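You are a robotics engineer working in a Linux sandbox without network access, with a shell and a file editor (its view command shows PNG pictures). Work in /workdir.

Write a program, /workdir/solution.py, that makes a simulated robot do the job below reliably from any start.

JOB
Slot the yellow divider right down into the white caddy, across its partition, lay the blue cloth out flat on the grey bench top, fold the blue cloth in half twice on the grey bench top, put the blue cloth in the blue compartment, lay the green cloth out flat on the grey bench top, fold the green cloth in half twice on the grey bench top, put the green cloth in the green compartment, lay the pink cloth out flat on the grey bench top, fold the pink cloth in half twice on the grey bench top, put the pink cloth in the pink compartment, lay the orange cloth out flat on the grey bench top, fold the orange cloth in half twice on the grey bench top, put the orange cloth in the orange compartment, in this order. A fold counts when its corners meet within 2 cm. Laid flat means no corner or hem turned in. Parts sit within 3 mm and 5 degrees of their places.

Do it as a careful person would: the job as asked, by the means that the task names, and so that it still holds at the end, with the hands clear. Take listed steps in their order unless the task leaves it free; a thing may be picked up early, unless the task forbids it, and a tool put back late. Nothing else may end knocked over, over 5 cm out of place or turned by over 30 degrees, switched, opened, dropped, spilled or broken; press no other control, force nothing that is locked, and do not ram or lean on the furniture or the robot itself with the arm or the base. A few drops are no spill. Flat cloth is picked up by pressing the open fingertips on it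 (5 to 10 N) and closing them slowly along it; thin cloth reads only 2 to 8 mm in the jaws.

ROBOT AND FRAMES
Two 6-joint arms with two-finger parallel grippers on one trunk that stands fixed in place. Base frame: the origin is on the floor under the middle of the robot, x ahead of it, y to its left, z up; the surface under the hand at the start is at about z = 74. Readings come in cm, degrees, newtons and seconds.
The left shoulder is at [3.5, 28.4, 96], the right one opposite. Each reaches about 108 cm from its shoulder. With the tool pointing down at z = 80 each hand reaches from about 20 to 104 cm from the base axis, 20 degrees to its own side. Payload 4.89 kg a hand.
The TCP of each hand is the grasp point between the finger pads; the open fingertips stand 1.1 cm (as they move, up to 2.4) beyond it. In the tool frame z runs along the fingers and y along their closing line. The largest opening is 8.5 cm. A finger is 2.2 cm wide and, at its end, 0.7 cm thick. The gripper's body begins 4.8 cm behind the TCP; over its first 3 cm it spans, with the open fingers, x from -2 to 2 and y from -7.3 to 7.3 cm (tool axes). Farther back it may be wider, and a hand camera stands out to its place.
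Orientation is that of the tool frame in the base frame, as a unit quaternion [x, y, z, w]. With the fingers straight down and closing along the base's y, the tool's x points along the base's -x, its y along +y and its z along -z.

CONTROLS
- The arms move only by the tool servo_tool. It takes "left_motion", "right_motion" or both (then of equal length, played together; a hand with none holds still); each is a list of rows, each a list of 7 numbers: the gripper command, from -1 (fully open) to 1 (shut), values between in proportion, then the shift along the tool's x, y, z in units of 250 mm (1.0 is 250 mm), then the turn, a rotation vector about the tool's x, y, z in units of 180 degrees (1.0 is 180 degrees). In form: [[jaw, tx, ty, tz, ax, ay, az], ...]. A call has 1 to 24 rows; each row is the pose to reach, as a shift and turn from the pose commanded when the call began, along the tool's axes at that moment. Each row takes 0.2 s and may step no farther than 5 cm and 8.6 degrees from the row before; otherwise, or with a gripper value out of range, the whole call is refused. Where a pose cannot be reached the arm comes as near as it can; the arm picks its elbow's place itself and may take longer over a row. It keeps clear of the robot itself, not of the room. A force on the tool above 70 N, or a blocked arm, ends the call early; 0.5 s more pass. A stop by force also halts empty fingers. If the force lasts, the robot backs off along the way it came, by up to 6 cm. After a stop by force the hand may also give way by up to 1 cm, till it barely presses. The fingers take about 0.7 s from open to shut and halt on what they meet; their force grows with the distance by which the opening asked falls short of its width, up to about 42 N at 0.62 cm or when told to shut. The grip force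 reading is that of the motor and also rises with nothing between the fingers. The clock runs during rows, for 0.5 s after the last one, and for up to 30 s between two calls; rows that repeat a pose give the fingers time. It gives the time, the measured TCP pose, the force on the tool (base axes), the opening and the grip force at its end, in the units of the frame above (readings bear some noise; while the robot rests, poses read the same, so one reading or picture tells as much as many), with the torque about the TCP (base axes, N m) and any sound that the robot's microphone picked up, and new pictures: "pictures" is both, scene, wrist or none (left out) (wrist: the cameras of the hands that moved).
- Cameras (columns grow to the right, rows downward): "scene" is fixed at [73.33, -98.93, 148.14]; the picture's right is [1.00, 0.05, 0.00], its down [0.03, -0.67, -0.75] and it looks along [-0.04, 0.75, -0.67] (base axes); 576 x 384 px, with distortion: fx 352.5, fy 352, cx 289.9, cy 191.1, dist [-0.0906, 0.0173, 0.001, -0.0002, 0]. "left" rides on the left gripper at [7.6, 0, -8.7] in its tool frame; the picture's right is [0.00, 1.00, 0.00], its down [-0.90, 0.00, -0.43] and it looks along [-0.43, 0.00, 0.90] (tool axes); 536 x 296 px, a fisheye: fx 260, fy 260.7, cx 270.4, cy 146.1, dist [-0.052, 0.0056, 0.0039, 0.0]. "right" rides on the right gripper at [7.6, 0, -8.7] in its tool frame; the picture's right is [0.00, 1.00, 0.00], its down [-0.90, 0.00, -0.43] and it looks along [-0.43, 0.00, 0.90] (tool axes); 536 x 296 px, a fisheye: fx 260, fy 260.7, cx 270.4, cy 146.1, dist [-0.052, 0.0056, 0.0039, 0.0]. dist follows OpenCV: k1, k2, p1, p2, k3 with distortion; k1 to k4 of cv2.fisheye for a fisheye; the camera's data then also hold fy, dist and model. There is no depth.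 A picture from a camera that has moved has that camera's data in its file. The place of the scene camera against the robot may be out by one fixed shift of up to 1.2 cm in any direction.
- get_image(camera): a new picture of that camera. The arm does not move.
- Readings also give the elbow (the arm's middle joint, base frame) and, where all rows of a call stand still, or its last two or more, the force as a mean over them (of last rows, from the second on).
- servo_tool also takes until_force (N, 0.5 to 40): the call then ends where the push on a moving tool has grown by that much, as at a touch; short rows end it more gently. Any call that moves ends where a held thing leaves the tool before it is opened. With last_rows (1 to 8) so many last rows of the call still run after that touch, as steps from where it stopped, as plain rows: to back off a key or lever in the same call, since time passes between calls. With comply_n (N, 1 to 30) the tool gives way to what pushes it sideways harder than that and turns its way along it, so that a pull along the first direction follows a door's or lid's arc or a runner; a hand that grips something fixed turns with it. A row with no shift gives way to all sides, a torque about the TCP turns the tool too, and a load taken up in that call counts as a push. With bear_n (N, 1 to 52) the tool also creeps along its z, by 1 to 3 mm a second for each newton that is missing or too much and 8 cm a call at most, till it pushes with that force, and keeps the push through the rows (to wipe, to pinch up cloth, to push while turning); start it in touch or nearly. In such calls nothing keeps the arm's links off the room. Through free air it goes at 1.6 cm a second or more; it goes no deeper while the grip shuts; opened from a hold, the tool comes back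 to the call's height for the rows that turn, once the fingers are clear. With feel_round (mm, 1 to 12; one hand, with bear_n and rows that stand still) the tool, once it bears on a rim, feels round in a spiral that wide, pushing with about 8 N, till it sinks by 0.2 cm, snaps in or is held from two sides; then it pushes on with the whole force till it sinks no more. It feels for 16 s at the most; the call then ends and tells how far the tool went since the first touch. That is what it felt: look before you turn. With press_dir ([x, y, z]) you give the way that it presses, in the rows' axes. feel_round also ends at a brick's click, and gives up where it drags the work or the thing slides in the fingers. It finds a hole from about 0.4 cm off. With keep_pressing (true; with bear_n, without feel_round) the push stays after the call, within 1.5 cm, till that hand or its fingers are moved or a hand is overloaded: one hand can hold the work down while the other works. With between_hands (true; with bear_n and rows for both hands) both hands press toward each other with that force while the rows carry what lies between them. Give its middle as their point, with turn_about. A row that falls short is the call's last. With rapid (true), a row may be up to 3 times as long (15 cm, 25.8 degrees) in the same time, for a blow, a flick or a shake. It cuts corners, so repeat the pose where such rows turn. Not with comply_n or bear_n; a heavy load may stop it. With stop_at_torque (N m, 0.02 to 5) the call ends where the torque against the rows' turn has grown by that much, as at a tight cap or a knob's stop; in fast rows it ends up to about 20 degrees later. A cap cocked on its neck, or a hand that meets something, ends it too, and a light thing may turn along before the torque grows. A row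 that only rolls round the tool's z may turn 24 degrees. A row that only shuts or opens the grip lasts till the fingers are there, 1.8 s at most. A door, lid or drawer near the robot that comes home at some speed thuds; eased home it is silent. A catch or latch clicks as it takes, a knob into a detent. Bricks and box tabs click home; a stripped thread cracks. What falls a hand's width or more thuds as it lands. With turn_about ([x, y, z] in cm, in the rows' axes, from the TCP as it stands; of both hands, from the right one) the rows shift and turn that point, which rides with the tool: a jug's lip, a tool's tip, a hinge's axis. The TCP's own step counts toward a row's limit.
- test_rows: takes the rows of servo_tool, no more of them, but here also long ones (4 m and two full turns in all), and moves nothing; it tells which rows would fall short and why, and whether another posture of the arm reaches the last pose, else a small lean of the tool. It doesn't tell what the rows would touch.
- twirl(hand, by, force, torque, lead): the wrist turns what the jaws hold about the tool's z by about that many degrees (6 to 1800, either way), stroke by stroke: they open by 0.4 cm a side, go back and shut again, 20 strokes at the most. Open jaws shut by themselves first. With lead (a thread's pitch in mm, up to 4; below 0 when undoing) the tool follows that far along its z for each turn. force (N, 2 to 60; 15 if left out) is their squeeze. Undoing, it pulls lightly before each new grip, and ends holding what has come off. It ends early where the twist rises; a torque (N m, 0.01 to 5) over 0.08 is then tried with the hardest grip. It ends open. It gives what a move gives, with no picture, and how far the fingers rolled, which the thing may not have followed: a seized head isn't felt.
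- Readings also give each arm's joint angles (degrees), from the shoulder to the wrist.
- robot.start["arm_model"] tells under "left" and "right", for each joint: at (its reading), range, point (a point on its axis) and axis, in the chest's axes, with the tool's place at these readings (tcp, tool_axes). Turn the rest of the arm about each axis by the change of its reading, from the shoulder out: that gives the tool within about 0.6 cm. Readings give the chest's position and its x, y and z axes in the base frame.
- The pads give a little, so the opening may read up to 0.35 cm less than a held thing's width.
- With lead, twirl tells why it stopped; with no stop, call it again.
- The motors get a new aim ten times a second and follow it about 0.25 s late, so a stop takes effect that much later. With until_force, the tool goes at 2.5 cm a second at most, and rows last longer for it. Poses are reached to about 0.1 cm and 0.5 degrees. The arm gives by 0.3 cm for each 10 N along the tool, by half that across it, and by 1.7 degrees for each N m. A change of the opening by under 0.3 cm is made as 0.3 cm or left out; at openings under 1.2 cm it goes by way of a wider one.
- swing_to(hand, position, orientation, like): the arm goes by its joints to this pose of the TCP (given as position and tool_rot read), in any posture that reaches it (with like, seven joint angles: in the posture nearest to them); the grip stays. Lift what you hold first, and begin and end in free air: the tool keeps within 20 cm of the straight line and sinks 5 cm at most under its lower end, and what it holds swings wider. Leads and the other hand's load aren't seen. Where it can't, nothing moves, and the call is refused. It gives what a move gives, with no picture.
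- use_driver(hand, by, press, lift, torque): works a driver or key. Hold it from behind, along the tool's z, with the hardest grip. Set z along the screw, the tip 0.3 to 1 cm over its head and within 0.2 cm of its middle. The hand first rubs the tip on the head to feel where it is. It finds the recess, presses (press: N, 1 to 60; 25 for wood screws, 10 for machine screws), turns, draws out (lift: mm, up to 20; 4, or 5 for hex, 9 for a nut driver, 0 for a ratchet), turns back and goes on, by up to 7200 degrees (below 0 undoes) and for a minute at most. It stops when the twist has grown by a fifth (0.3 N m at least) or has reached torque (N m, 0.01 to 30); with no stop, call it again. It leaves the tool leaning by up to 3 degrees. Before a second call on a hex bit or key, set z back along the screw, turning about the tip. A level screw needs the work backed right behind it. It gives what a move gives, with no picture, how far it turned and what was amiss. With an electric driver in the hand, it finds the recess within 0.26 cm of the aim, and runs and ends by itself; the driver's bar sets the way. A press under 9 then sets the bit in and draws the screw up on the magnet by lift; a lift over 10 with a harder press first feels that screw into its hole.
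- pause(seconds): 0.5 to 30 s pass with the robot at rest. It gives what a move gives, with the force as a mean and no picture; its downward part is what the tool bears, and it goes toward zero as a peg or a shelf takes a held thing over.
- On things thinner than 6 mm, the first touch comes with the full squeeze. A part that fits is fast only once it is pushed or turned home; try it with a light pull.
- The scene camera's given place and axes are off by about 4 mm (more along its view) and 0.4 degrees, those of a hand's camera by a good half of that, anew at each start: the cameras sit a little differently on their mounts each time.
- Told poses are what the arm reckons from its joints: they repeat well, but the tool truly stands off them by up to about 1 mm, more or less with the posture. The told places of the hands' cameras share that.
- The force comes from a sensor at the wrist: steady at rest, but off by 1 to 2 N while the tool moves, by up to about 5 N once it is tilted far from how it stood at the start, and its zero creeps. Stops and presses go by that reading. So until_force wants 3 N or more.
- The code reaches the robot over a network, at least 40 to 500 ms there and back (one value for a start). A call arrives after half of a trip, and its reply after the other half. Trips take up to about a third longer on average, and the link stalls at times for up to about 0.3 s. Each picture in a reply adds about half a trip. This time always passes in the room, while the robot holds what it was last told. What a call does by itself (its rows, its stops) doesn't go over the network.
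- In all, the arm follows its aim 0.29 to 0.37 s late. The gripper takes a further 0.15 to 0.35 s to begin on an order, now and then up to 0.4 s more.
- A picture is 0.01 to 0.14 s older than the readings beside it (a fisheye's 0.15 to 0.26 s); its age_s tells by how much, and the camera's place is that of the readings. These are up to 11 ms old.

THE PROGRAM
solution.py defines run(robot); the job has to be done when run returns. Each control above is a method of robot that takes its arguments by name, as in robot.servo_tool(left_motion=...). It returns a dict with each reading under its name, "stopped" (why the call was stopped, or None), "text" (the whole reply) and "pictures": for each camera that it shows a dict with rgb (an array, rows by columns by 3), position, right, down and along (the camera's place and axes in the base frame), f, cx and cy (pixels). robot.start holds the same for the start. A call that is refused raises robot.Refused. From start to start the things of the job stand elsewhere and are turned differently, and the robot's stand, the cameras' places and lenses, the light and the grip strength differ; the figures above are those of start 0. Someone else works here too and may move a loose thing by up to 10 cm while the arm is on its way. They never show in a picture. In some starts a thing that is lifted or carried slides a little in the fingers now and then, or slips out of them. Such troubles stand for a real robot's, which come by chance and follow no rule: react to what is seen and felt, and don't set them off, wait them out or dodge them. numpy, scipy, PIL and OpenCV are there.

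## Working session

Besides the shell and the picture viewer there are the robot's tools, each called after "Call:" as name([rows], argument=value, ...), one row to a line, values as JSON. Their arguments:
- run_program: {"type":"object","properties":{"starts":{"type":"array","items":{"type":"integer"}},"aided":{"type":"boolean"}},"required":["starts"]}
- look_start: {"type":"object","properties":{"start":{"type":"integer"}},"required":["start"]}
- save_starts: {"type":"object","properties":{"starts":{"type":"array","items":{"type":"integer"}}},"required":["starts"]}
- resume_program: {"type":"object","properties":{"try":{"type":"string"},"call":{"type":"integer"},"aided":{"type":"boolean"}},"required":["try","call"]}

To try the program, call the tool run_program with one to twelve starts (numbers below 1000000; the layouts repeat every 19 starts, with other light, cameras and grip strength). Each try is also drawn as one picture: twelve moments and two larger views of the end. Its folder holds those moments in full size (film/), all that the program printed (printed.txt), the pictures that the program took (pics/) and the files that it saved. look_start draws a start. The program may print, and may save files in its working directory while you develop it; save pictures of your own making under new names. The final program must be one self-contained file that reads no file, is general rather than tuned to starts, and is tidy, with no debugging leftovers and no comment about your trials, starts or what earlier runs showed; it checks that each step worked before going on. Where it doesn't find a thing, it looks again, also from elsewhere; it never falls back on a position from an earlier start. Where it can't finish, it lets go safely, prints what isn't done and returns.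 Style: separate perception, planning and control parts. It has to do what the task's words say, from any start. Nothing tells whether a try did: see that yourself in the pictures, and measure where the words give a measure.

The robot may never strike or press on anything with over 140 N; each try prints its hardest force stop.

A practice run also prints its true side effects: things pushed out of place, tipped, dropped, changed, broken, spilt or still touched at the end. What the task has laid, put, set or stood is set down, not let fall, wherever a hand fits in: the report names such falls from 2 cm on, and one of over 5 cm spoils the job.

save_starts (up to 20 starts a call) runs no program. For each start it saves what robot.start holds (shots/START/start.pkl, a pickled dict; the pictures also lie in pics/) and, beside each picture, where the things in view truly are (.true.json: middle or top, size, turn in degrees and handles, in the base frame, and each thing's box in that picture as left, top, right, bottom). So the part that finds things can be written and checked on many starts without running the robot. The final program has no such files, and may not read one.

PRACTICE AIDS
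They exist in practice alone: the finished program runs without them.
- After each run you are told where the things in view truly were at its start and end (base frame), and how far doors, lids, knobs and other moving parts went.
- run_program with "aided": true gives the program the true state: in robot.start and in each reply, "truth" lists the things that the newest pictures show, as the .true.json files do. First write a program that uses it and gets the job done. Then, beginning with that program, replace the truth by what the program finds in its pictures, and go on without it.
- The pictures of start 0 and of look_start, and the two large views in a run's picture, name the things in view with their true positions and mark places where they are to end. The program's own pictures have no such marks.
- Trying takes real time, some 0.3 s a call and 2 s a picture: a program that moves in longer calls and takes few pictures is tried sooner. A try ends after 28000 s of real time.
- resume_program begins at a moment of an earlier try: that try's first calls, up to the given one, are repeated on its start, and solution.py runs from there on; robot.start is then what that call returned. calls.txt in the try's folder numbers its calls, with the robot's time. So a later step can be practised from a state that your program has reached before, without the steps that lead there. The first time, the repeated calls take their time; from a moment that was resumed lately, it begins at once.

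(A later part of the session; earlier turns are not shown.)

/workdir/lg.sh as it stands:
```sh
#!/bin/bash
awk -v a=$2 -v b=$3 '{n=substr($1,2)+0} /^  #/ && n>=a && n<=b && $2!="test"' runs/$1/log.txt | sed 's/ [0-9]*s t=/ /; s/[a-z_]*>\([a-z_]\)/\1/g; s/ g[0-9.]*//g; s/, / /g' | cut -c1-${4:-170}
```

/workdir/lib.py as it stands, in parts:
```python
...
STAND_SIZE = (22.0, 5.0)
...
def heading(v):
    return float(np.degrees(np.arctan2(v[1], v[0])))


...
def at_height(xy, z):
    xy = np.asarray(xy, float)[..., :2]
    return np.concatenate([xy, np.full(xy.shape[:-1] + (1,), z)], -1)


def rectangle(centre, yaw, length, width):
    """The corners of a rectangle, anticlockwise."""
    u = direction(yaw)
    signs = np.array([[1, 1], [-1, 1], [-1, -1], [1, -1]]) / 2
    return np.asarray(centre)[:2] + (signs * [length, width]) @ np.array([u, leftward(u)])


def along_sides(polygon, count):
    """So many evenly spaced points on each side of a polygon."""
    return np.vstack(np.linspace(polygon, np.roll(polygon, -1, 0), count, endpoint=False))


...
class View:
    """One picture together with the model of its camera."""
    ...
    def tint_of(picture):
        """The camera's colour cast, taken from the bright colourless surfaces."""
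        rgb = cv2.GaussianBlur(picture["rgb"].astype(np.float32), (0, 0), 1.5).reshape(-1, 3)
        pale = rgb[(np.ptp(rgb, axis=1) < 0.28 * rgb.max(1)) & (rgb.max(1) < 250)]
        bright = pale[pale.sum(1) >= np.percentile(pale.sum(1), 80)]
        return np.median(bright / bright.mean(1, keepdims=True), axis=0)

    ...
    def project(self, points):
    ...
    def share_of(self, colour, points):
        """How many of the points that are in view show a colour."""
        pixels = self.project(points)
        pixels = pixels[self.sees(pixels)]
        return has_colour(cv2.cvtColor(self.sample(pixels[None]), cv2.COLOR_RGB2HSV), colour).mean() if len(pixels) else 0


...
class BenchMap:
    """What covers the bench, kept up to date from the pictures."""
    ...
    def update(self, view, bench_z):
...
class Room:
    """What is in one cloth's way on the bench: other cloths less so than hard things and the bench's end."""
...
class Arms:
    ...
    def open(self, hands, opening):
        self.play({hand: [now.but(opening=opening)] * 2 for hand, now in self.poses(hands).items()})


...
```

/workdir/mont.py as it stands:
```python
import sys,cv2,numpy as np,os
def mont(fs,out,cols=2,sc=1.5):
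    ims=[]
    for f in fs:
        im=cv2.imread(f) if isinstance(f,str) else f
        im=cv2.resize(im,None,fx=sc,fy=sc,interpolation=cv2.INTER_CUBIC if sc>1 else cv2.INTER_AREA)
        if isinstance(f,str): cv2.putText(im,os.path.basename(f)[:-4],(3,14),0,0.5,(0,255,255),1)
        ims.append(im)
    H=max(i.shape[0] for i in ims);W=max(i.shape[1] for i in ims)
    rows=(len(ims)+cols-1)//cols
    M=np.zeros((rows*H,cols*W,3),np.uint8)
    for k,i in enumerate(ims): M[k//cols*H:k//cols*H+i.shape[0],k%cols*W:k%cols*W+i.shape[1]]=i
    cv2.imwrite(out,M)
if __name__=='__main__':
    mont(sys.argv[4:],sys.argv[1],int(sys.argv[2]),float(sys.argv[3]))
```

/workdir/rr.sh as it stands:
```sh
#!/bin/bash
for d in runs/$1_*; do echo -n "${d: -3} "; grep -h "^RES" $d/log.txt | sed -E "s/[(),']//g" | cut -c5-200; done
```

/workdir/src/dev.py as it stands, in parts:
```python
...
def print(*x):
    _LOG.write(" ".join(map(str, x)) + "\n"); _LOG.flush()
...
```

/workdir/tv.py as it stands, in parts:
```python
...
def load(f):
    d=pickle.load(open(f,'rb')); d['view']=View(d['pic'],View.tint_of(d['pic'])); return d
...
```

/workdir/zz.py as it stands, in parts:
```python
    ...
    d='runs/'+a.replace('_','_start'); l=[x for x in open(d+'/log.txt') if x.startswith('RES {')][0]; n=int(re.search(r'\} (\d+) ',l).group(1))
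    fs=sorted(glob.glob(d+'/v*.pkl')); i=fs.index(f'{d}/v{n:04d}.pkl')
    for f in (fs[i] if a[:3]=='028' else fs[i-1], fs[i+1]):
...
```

```bash
cd /workdir && cat pv.py; grep -v "^  #" runs/035_start215/log.txt | cut -c1-200; python3 pv.py 3 1 035_start215:33,43,57,64,66,74
```

```text
import sys,pickle,glob,cv2,numpy as np
from mont import mont
T=[]
for a in sys.argv[3:]:
    d,ns=a.split(':')
    for n in ns.split(','):
        x=pickle.load(open(f'runs/{d}/v{int(n):04d}.pkl','rb')); im=np.ascontiguousarray(x['pic']['rgb'][:,:,::-1])
        if x['cam']!='scene' and sys.argv[2]!='1': im=np.ascontiguousarray(im[40:,120:420])
        cv2.putText(im,f"{d[-3:]}#{n}",(2,12),0,0.45,(0,0,255),1); T.append(im)
mont(T,'v/a.png',int(sys.argv[1]),float(sys.argv[2]))
SEE 16 blue 0.15 | t33 0.35
PLAN 16 [('l', 61.3, 25.1, -144.3, 18.0), ('r', 48.7, 22.8, -11.7, 18.0)] | 2 way180   
W [0.2, 0.2]
SPAN 18
SEE 28 blue 0.15 | t72 u2.81 | T [25.6 20.6 23.2 20.3 32.6 31.0] [0.2 0.1 1.3 3.4] 0.87 top3.4
PLAN 28 [('l', 54.9, 21.5, -91.0, 0.0), ('r', 53.5, 0.7, 89.9, 0.0)] | st179/180
SEE 33 blue 0.15 | t83 u0.04 | T [25.6 24.3 24.3 25.5 35.2 35.2] [0.2 0.1 0.1 0.5] 0.99 top1.1
PLAN 33 [('l', 57.8, 22.5, -89.2, 0.0), ('r', 58.1, 1.0, 90.8, 0.0)] | 2 way-60  t35 
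W [0.2, 0.2]
SEE 43 blue 0.4 | t112 [25.2 12.6 25.6 12.7] d0.6 | T [25.6 0.3 25.1 0.6 25.6 25.0] [0.1 0.7 0.7 1. ] 0.51 top1.3
PLAN 43 [('l', 67.6, 21.2, -59.1, 9.0), ('r', 71.9, 13.9, 120.9, 9.0)] | 2 way-151   
W [0.36, 0.2]
SEE 57 blue 0.7 | t144 [12.5 12.5 12.8 12.7] d0.9 | T [0.6 0.2 0.9 0.7 0.4 1.1] [2.1 0.1 0.2 1.6] 0.26 top2.1
E-0.34 st0.3

RES F 57 T40 0.36/0.20 M 1.1 2.1 [0.5 1.1 0.2][-0.3 0.0 -0.1] z[2.1 1.6 0.2 0.1] E-0.3 top 2.1
PLAN 57 [('r', 45.0, 8.9, 79.6, -0.0)] | 1 way135  t25 
W [1.44]

RES     c 64 0.65 0.41 [0.2 0.1 0.1 0.1] [3.1 1.7 0.6 0.4]

RES     M 1.4 1.6  ('[0.3 -0.7]', 2.2) 74 M 1.5 1.8 [1.2 1.5 0.3][0.5 0.2 -0.0] z[1.8 0.8 0.6 0.5] [0.6 -0.7] 2.2 E-0.1
```

View /workdir/v/a.png

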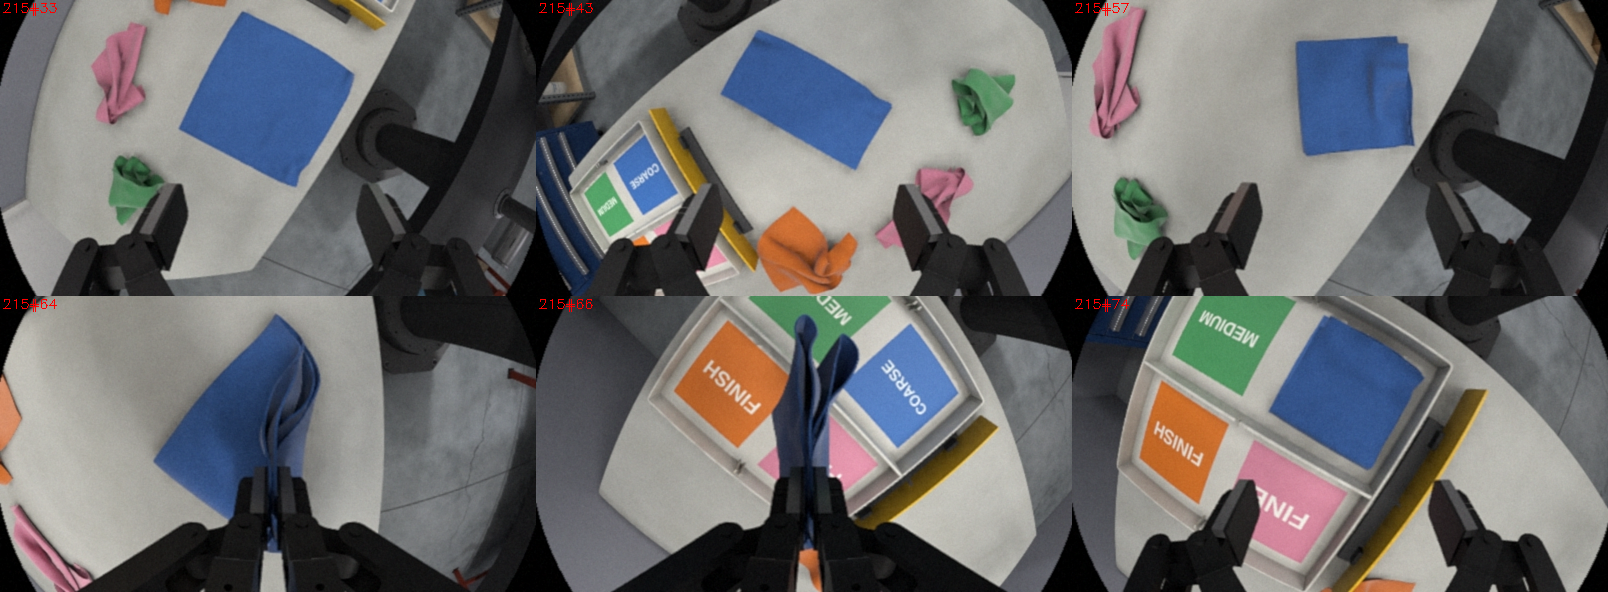

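```bash
cd /workdir && ./lg.sh 035_start215 58 63 120; echo; grep -v "^  #" runs/035_start227/log.txt | cut -c1-200; ls runs/035_start227/*.pkl | xargs -n1 basename | tr '\n' ' '
```

```text
  #59 148.1 tfollow | r [44.85 8.98 76.32] F[-0.5 -1.0 -0.3] w5.6
  #60 151.4 clamp | r [43.58 9.27 76.41] F[-66.8 12.2 -9.8] w3.44
  #61 152.4 clamp | r [43.4 9.32 76.38] F[-5.7 -0.4 0.5] w2.93 >> ['stops so far: 1 the hardest at 104 N' 'stopped in ro
  #62 154.5 clamp | r [42.71 9.42 76.51] F[-13.8 -4.0 22.4] w1.44 >> ['stops so far: 2 the hardest at 104 N' 'stopped in
  #63 156.6 follow | r [50.37 7.85 80.8] F[-0.5 -0.1 -0.6] w0.41 >> ['stops so far: 2 the hardest at 104 N']

SEE 16 blue 0.15 | t33 0.35
PLAN 16 [('l', 66.5, 5.2, -144.0, 10.0), ('r', 53.8, 2.9, -11.9, 10.0)] | 2 way180   
W [0.23, 0.21]
SPAN 19
SEE 28 blue 0.15 | t69 u3.49 | T [25.6 20.6 23.1 14.6 32.8 26.5] [0.2 0.1 1.2 0.3] 0.84 top1.8
PLAN 28 [('l', 59.5, 7.9, -98.5, 0.0), ('r', 58.5, -11.1, 100.2, 0.0)] | st172/-170
SEE 33 blue 0.15 | t81 u-0.24 | T [25.4 24.2 24.5 25.2 35.5 34.8] [0.2 0.1 0.1 1.6] 0.98 top1.6
PLAN 33 [('l', 67.7, 13.4, -77.1, 0.0), ('r', 72.4, -7.1, 102.9, 0.0)] | st13
SEE 38 blue 0.15 | t93 u-0.10 | T [25.5 24.4 24.8 25.1 35.6 34.9] [0.1 0.1 0.1 1.6] 0.99 top1.6
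PLAN 38 [('l', 62.2, 12.2, -78.0, 0.0), ('r', 66.7, -8.8, 102.0, 0.0)] | 2 way-60  t20 
W [0.21, 0.21]
SEE 48 blue 0.4 | t122 [25.4 12.7 25.6 12.5] d0.6 | T [25.4 0.4 24.9 0.7 25.6 24.7] [0.1 1.  1.2 1.9] 0.51 top1.9
PLAN 48 [('l', 73.2, 13.3, -58.8, 9.0), ('r', 77.4, 6.2, 121.2, 9.0)] | 2 way-150   
W [0.32, 0.17]
SEE 61 blue 0.7 | t154 [12.8 12.6 12.7 12.4] d5.6 | T [1.4 0.4 0.6 1.1 1.7 0.4] [1.8 0.2 0.3 0.6] 0.27 top2.1
E4.39 st1.2

RES F 61 T40 0.32/0.17 M 1.7 2.3 [-1.2 -0.1 0.4][0.5 0.4 -0.0] z[1.8 0.6 0.3 0.2] E4.4 top 2.1
PLAN 61 [('r', 51.1, 1.8, 79.0, 0.0)] | 1 way135  t25 
W [0.48]

RES     c 68 0.65 0.48 [-0.1 0.1 0.1 0.1] [2.8 0.4 0.5 0.2]

RES     M 1.4 2.4  ('[-0.5 0.0]', 2.6) 79 M 1.4 2.4 [-0.1 0.3 1.0][0.9 0.4 0.0] z[2.4 0.5 0.5 0.6] [-0.4 0.2] 2.4 E-0.7
v0001.pkl v0003.pkl v0005.pkl v0007.pkl v0009.pkl v0011.pkl v0016.pkl v0028.pkl v0033.pkl v0038.pkl v0048.pkl v0061.pkl v0068.pkl v0071.pkl v0075.pkl v0079.pkl 
```

```bash
cd /workdir && python3 pv.py 3 1 035_start227:16,28,38,48,61,68
```

```text
(no output)
```

View /workdir/v/a.png

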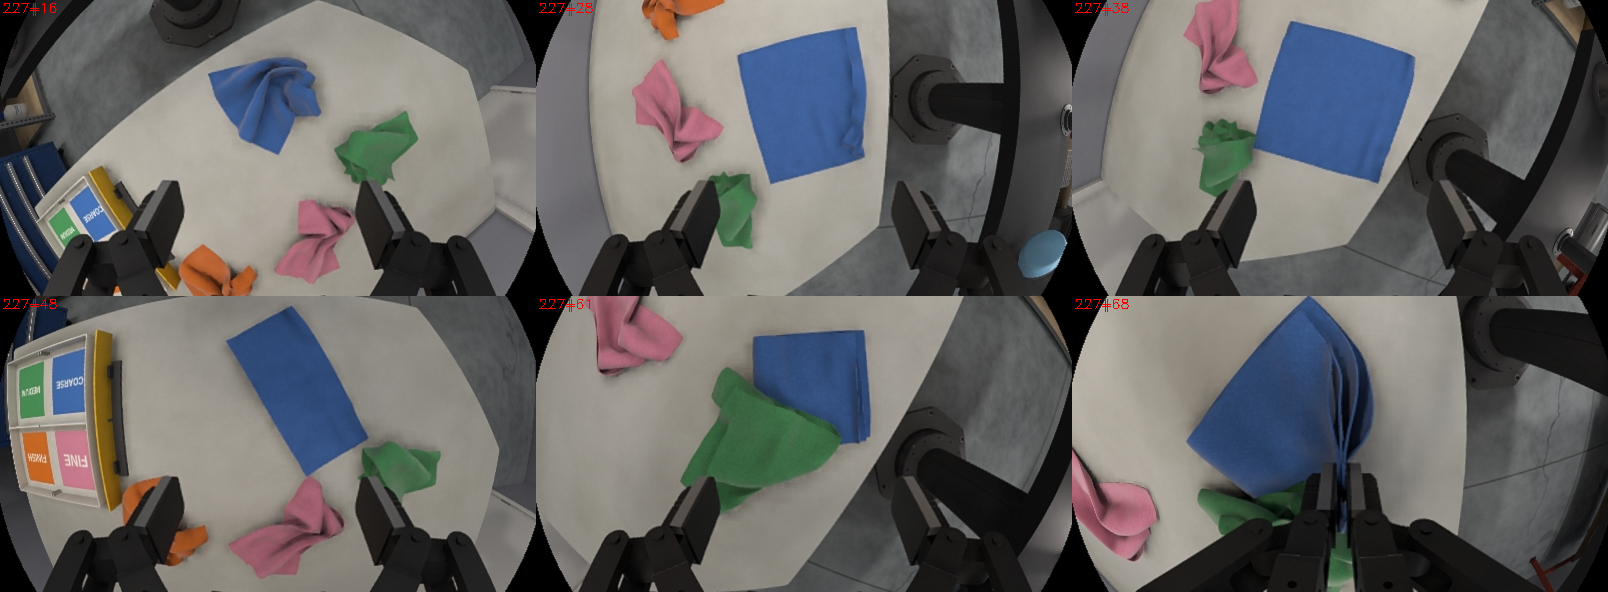

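```bash
cd /workdir && cat mock.py | head -150
```

```text
"""Kinematic stand-in for the robot: runs solution.py to catch coding slips."""
import sys,os,pickle,copy,runpy,numpy as np,cv2
from scipy.spatial.transform import Rotation as R
S=int(sys.argv[1]); start=pickle.load(open(f'/workdir/shots/{S}/start.pkl','rb'))
OFF=np.array([(0,0),(0,5),(-5,0),(-15,0),(-10,0),(-5,0),(0,10),(5,0),(0,5),(-10,5),(0,0),(0,-5),(-10,0),(5,5),(5,5),(-5,0),(-10,5),(-10,-5),(5,-10)][S])
os.makedirs('/tmp/mock',exist_ok=True); os.chdir('/tmp/mock'); sys.path.insert(0,'/workdir'); import solution as L
rng=np.random.default_rng(S)
COL=dict(blue=(70,105,185),green=(75,150,95),pink=(205,125,155),orange=(200,105,55),yellow=(200,150,30))
cad=np.array([64,-42])+OFF; W={'div':L.Placed(np.r_[cad+[0,21],77.2],0.)}
cl={c:L.rectangle(np.array(p)+OFF,a,19,11) for c,p,a in(('blue',(55,20),80),('green',(76,32),30),('pink',(86,10),70),('orange',(87,-11),100))}
def render(pic):
    v=L.View.__new__(L.View); v.data=pic; v.place(np.zeros(6)); im=np.full((pic['rgb'].shape[0]*3,pic['rgb'].shape[1]*3,3),60,np.uint8)
    def poly(P,c,hull=False):
        Q=np.vstack([np.linspace(a,b,40) for a,b in zip(P,np.roll(P,-1,0))]); cv2.fillPoly(im,[np.round((v.project(Q)*3+1)*8).astype(np.int32)],c,cv2.LINE_8,3)
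    poly(L.at_height(L.rectangle(np.array([78,0])+OFF,0,70,140),74),(180,180,180))
    for c,m in L.LABELS.items():
        poly(L.at_height(L.rectangle(cad+m,0,13,13),74.45),COL[c]); poly(L.at_height(L.rectangle(cad+m,0,1.5,7),74.45),(200,200,200))
    poly(L.at_height(L.rectangle(cad+[0,21],0,22,5),74.5),(50,50,50))
    for c,P in cl.items(): poly(L.at_height(P,74.2),COL[c])
    B=W['div'].to_base(L.BOX_CORNERS*L.DIVIDER_SIZE)
    for f in((0,1,5,4),(2,3,7,6),(1,3,7,5)): poly(B[list(f)],COL['yellow'])
    return cv2.resize(im,None,fx=1/3,fy=1/3,interpolation=cv2.INTER_AREA)
class Robot:
    class Refused(Exception): pass
    def __init__(s):
        s.shut={}; s.r=dict(start); s.start=start; s.Rm={h:R.from_quat(start[h+'_tool_rot']).as_matrix() for h in L.HANDS}
        start['truth']=[dict(name='white cloth caddy',centre=[*cad,76],yaw=0)]
        for p in start['pictures'].values(): p['rgb']=render(p)
    def servo_tool(s,**k):
        r=dict(s.r); r['stopped']=None; r['pictures']={}; n=set()
        for h in L.HANDS:
            if h+'_motion' not in k: continue
            rows=np.array(k[h+'_motion']); n.add(len(rows)); assert 1<=len(rows)<=24 and len(n)==1 and abs(rows[:,0]).max()<=1
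            p0,R0=np.array(r[h+'_position']),s.Rm[h]; pp,Rp=p0,R0; j=list(r[h+'_joint angles'])
            for row in rows:
                p=p0+R0@row[1:4]*25; Rn=R0@R.from_rotvec(row[4:]*np.pi).as_matrix(); rv=R.from_matrix(Rp.T@Rn).as_rotvec(degrees=True)
                assert np.linalg.norm(p-pp)<=5 and (np.linalg.norm(rv)<=8.6 or np.linalg.norm(rv[:2])<1e-3 and abs(rv[2])<24),(p-pp,rv)
                assert not(row[0]<1 and s.shut.get(h) and p[2]>83 and 'force' not in str(s.r.get('stopped')) and s.shut[h]=='pinch'),'opened in the air'
                s.shut[h]=row[0]==1 and ('pinch' if 'bear_n' in k and rows[0,0]<1 else s.shut.get(h) or 1)
                j[-1]+=L.SIDE[h]*L.wrap(L.heading(Rn[:,0])-L.heading(Rp[:,0])); pp,Rp=p,Rn
            s.Rm[h]=Rp; r[h+'_position']=pp.round(2).tolist(); r[h+'_tool_rot']=R.from_matrix(Rp).as_quat().tolist(); r[h+'_joint angles']=j
            r[h+'_gripper_width']=max((1-rows[-1,0])*4.25,0.4)
        r['clock']=round(r['clock']+0.2*len(rows)+0.9,1)
        if k.get('until_force') in (4,8.5): r['right_position'][2]+=1; r['stopped']='force'
        if k.get('until_force')==3 and len(k)==3: r['stopped']='force'
        s.r=r; return r
    def test_rows(s,**k): assert all(len(v)<=24 for v in k.values()); return dict(text='ok',stopped=None)
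    def pause(s,seconds): return s.r
    def get_image(s,camera):
        p=dict(start['pictures'][camera])
        if camera!='scene':
            M=s.Rm[camera]; p.update(position=s.r[camera+'_position']+M@[7.6,0,-8.7],right=M@[0,1,0],down=M@[-.903,0,-.43],along=M@[-.43,0,.903])
        p['rgb']=render(p); return dict(pictures={camera:p},truth=[dict(name=c+' cloth',centre=[*P.mean(0),74.2],own_corners=L.at_height(P,74.1).round(1).tolist(),lies_open=1,top_z=75) for c,P in cl.items()])
def hook(name,f):
    o=getattr(L.Hands,name)
    def w(self,*a,**k): r=o(self,*a,**k); f(*a); return r
    setattr(L.Hands,name,w)
BAD=0.25*(len(sys.argv)>2)
def put(p,back,l,w,c=None):
    t=p.track; m=np.mean([g.xy for g in p.grips.values()],0); c=max(cl,key=lambda c:L.depth_inside(cl[c],m))
    cl[c]=L.rectangle(t.origin[:2]-back*t.way,L.heading(t.way),l,w); W['c']=c
    if BAD and c=='green' and 'p' not in W: W['p']=1; cl['pink']=L.rectangle(np.array([66,-3])+OFF,20,22,12)
def laid(p,*a):
    if isinstance(p,L.Stowing): put(p,p.free-6,12.7+4*(rng.random()<BAD),12.7)
    elif p.free<12: put(p,p.free-5.7,12.7+3*(rng.random()<BAD),25.3 if p.track.span>15 else 12.7)
    else: put(p,p.free-12.7,*([rng.choice([25.3,22.7]),25.3] if len(p.grips)==2 else [24,14]))
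hook('lay',laid)
hook('slot',lambda *a:W.update(div=L.Placed(np.r_[cad,77.0],0.)))
def stroked(t,*a):
    if 'c' in W and 540<abs(L.area(cl[W['c']])) and rng.random()<0.5: cl[W['c']]=L.rectangle(cl[W['c']].mean(0),0,25.3,25.3)
hook('stroke',stroked)
rb=Robot(); L.run(rb); print('clock',rb.r['clock'])
```

```bash
cd /workdir && cat > t13.py <<'E'
import pickle,glob,sys
from lib import *
from mont import mont
T=[]
for st in (209,227,215,212):
    fs=sorted(glob.glob(f'runs/035_start{st}/v*.pkl')); b=BenchMap()
    tr=pickle.load(open(fs[-1],'rb'))['truth']; c=np.array(tr['white cloth caddy']['centre'])
    b.solids['caddy']=rectangle(c,0,36,36); b.solids['stand']=rectangle(c+[0,21,0],0,*STAND_SIZE)
    for f in fs[6:9]:
        x=pickle.load(open(f,'rb')); b.update(View(x['pic'],View.tint_of(x['pic'])),74)
    r=Room(b,'blue'); im=np.dstack([np.uint8(255-80*r.hindrance)]*3)
    for g in range(0,281,20): im[(g+10)%281,:,0]=0; im[:,g,0]=0
    im[130,:]=(0,0,255); im[:,140]=(0,0,255)
    T.append(np.ascontiguousarray(im[50:230,60:260][::-1,::-1]))
    print(st,[ (k[:4],v['centre'][:2]) for k,v in pickle.load(open(fs[0],'rb'))['truth'].items() if k.endswith('cloth')], tr['grey bench top'])
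mont(T,'v/a.png',4,2)
E
python3 t13.py | cut -c1-330
```

```text
209 [('blue', [54.8, 20.2]), ('gree', [74.4, 30.7]), ('pink', [86.8, 13.5]), ('oran', [86.2, -12.5])] {'name': 'grey bench top', 'top': [70.0, -12.7, 74.0], 'size': [97.0, 54.0], 'yaw': -90.0}
227 [('blue', [59.8, 10.2]), ('gree', [78.9, 21.3]), ('pink', [90.8, 3.2]), ('oran', [91.2, -22.5])] {'name': 'grey bench top', 'top': [75.0, -22.7, 74.0], 'size': [97.0, 54.0], 'yaw': -90.0}
215 [('blue', [54.8, 30.2]), ('gree', [74.6, 41.8]), ('pink', [87.3, 23.2]), ('oran', [86.2, -2.5])] {'name': 'grey bench top', 'top': [70.0, -2.7, 74.0], 'size': [97.0, 54.0], 'yaw': -90.0}
212 [('blue', [39.7, 20.2]), ('gree', [60.5, 28.4]), ('pink', [67.0, 11.4]), ('oran', [71.2, -12.5])] {'name': 'grey bench top', 'top': [55.0, -12.7, 74.0], 'size': [97.0, 54.0], 'yaw': -90.0}
```

View /workdir/v/a.png

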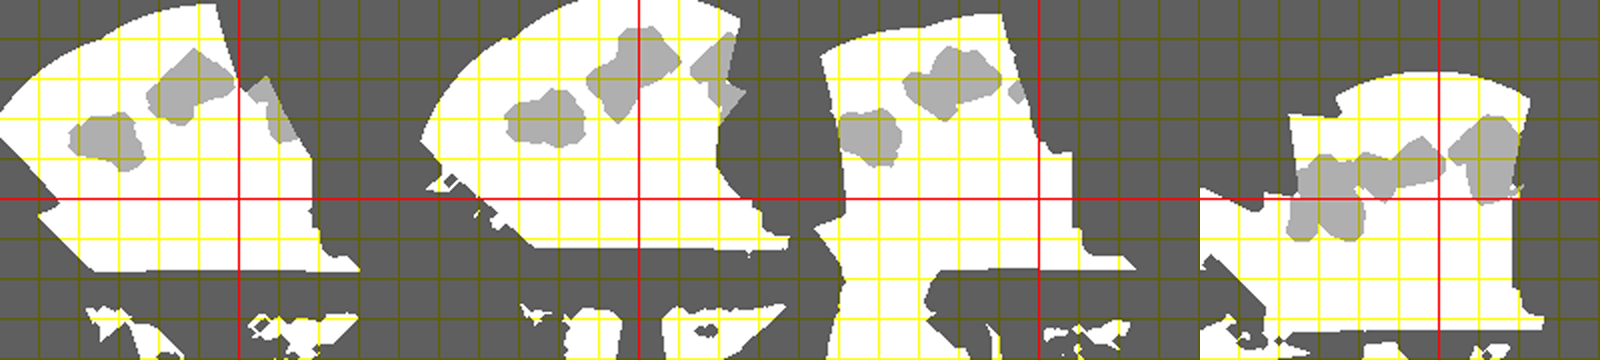

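```bash
cd /workdir && cat > t14.py <<'E'
import pickle,glob,sys,re
from lib import *
from mont import mont
T=[]
for f in sorted(glob.glob('runs/035_*/edge*.pk')):
    o,w,c=pickle.load(open(f,'rb')); n=int(re.findall(r'edge(\d+)',f)[0]); x=pickle.load(open(f.rsplit('/',1)[0]+f'/v{n:04d}.pkl','rb'))
    v=View(x['pic'],View.tint_of(x['pic'])); P=at_height(along_sides(rectangle(o[:2]+1.5*w,heading(w),2,3),5),o[2])
    im=np.ascontiguousarray(x['pic']['rgb'][:,:,::-1])
    for p in v.project(P): cv2.circle(im,tuple(int(a) for a in p),1,(0,0,255),-1)
    im=np.ascontiguousarray(im[:240,140:400]); cv2.putText(im,f"{f[14:17]} {v.share_of('blue',P):.2f} {c[:,2].min():.1f}",(2,12),0,0.45,(0,0,255),1); T.append(im)
mont(T,'v/a.png',7,0.85)
E
python3 t14.py
```

```text
(no output)
```

View /workdir/v/a.png

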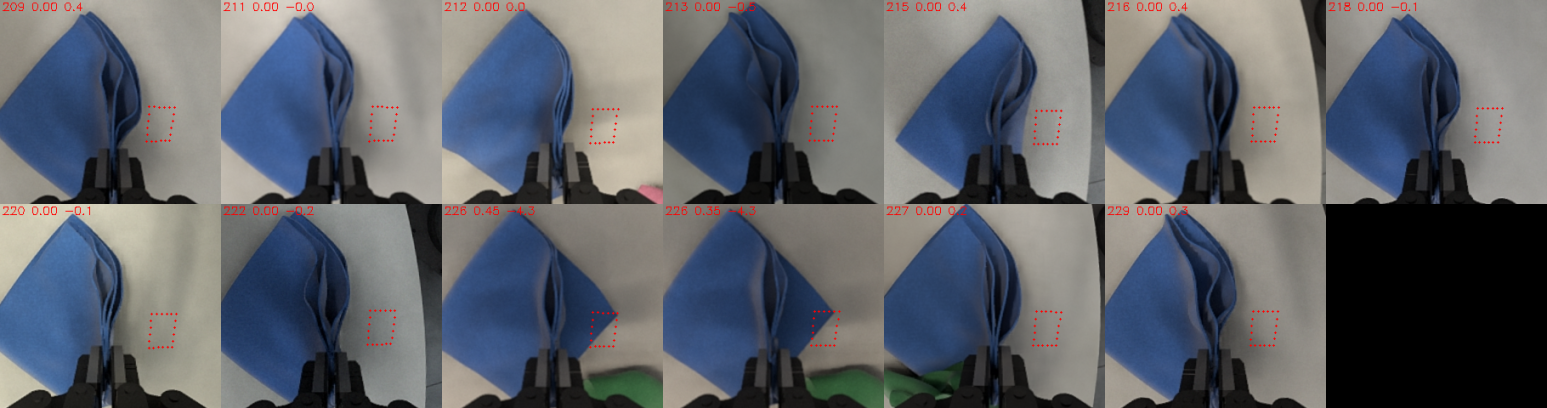

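```bash
cd /workdir && ./rr.sh 035 | cut -c1-130; cat shots/0/pics/*scene.true.json | python3 -c "
import json,sys
d=json.load(sys.stdin)
for t in (d['things'] if isinstance(d,dict) else d):
    if 'blue' in t['name']: print(t)
print([k for k in d] if isinstance(d,dict) else '')"; cat runs/035_start215/printed.txt
```

```text
209 F 63 T40 0.61/0.49 M 1.1 2.0 [-0.8 0.2 0.2][-0.0 0.0 0.4] z[2.0 1.2 0.3 0.2] E-0.4 top 2.0
    c 70 0.4 0.35 [-0.2 -0.0 0.1 0.1] [2.6 2.7 0.5 0.4]
    M 1.3 1.9  [-0.2 -0.4] 2.8 81 M 1.2 1.9 [0.3 1.2 0.8][0.5 -0.0 0.2] z[2.5 1.7 0.8 0.7] [-0.2 -0.4] 2.5 E-1.0
211 F 55 T40 0.71/0.24 M 1.0 1.8 [-1.0 -0.3 -0.0][-0.1 -0.5 0.1] z[1.8 1.8 0.5 0.3] E-0.4 top 1.8
    c 62 0.65 0.41 [-0.1 -0.1 0.1 0.1] [2.6 2.7 0.5 -0.0]
    M 1.3 3.0  [-0.4 0.2] 3.5 73 M 1.8 2.5 [0.3 1.4 1.2][1.5 0.8 1.3] z[2.5 2.2 0.5 0.5] [-0.2 0.2] 2.5 E-1.0
212 F 60 T40 0.79/0.15 M 2.0 2.1 [-1.7 -1.0 -0.2][-0.9 -0.3 0.2] z[0.9 1.0 0.1 0.1] E-0.3 top 1.9
    c 67 0.4 0.55 [0.1 0.2 0.2 0.1] [1.5 1.7 0.1 0.0]
    M 0.9 1.8  [-0.8 0.3] 2.4 78 M 0.9 1.3 [-0.4 -0.1 -0.1][0.3 0.1 -0.6] z[1.6 1.8 0.7 0.5] [-0.7 0.3] 2.2 E-0.9
213 F 55 T40 0.99/0.48 M 1.6 2.3 [-1.6 -0.5 -0.3][-0.4 -0.3 0.2] z[1.9 1.8 0.4 0.3] E-0.4 top 1.9
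    c 62 0.52 0.43 [-0.1 -0.2 0.1 0.6] [2.5 2.8 0.6 -0.5]
    M 1.2 3.0  [-0.2 -0.1] 3.4 73 M 1.4 2.7 [-0.6 -0.1 0.1][1.3 0.7 1.0] z[2.8 2.9 0.9 0.5] [0.0 -0.1] 2.9 E-0.1
215 F 57 T40 0.36/0.20 M 1.1 2.1 [0.5 1.1 0.2][-0.3 0.0 -0.1] z[2.1 1.6 0.2 0.1] E-0.3 top 2.1
    c 64 0.65 0.41 [0.2 0.1 0.1 0.1] [3.1 1.7 0.6 0.4]
    M 1.4 1.6  [0.3 -0.7] 2.2 74 M 1.5 1.8 [1.2 1.5 0.3][0.5 0.2 -0.0] z[1.8 0.8 0.6 0.5] [0.6 -0.7] 2.2 E-0.1
216 F 55 T40 0.79/0.49 M 1.1 1.9 [-0.8 0.1 0.2][0.0 0.2 0.5] z[1.8 1.4 0.2 0.1] E-0.5 top 1.8
    c 62 0.4 0.49 [-0.2 0.1 0.1 0.1] [2.6 1.6 0.9 0.4]
    M 0.8 1.9  [-0.9 -0.1] 2.6 73 M 0.9 1.9 [0.2 0.8 0.4][0.8 0.5 0.3] z[2.2 1.2 0.6 0.5] [-0.7 -0.1] 2.2 E-0.9
218 F 56 T40 0.40/0.28 M 1.1 1.8 [-0.6 0.4 0.1][-0.1 -0.5 0.3] z[1.8 0.7 0.2 0.1] E-0.4 top 1.8
    c 63 0.52 0.44 [-0.2 0.1 0.1 0.1] [2.7 0.8 0.4 -0.1]
    M 1.0 2.4  [-0.3 -0.2] 2.9 74 M 0.9 1.9 [0.1 0.9 0.3][0.4 0.0 0.2] z[2.4 0.8 0.6 0.5] [-0.0 -0.2] 2.4 E-1.0
220 F 56 T40 0.37/0.28 M 1.2 2.2 [-0.9 0.2 0.3][0.1 0.1 0.4] z[2.0 1.0 0.2 0.1] E-0.3 top 2.0
    c 63 0.65 0.53 [-0.2 0.1 0.1 0.1] [2.8 2.1 0.5 -0.1]
    M 1.4 3.1  [-0.8 -0.2] 3.4 74 M 2.3 2.9 [0.8 1.6 1.3][1.9 1.6 1.3] z[2.5 1.2 0.5 0.5] [-0.5 -0.2] 2.5 E-0.8
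222 F 63 T40 0.40/0.49 M 1.2 2.2 [-0.9 0.0 0.2][-0.1 0.0 0.5] z[1.9 1.4 0.1 0.1] E-0.1 top 1.9
    c 70 0.4 0.4 [-0.1 0.1 0.1 0.2] [2.3 1.5 0.1 -0.2]
    M 1.8 2.8  [-0.7 -0.3] 2.8 80 M 2.1 2.8 [1.1 1.4 1.3][1.8 1.5 1.4] z[2.3 1.5 0.5 0.5] [-0.4 -0.2] 2.3 E-0.9
226 F 65 T10 0.41/0.55 M 1.3 2.0 [0.8 1.1 -0.1][-0.6 -0.5 -0.2] z[1.8 1.5 0.2 0.1] E-0.1 top 1.9
    c 72 0.52 0.3 [0.0 0.1 0.1 5.2] [2.2 1.8 0.2 -4.3]
    c 81 0.64 0.44 [-0.1 0.0 0.2 4.8] [1.9 1.4 0.1 -4.3]
solution.py" line 1347 in check_hold     raise Trouble"the fingers hold nothing" <run_path>.Trouble: the fingers hold nothing 
227 F 61 T40 0.32/0.17 M 1.7 2.3 [-1.2 -0.1 0.4][0.5 0.4 -0.0] z[1.8 0.6 0.3 0.2] E4.4 top 2.1
    c 68 0.65 0.48 [-0.1 0.1 0.1 0.1] [2.8 0.4 0.5 0.2]
    M 1.4 2.4  [-0.5 0.0] 2.6 79 M 1.4 2.4 [-0.1 0.3 1.0][0.9 0.4 0.0] z[2.4 0.5 0.5 0.6] [-0.4 0.2] 2.4 E-0.7
229 F 57 T40 0.96/0.39 M 0.6 1.7 [-0.2 0.3 0.2][-0.5 -0.1 0.0] z[1.8 1.3 0.4 0.2] E-0.4 top 1.8
    c 64 0.52 0.44 [-0.1 0.1 0.1 0.2] [2.8 1.9 0.4 0.3]
    M 1.2 2.8  [-0.4 -0.3] 3.4 75 M 2.3 2.8 [1.7 1.7 1.2][1.6 1.4 1.1] z[2.1 1.2 0.5 0.5] [0.0 -0.3] 2.1 E-0.8
{'name': 'blue cloth', 'centre': [54.8, 20.2, 75.8], 'corners': [[45.1, 11.2, 74.3], [59.9, 11.3, 74.7], [61.3, 25.5, 76.9], [52.1, 27.1, 75.4]], 'top_z': 79.7, 'own_corners': [[59.8, 21.9, 74.1], [52.1, 24.3, 74.1], [45.1, 11.2, 74.3], [65.0, 14.9, 74.1]], 'lies_open': 0.36, 'box': [228, 111, 281, 144]}
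{'name': 'blue compartment', 'top': [55.6, -33.6, 74.4], 'size': [16.0, 16.0], 'yaw': -90.0}
['time_s', 'things']
```

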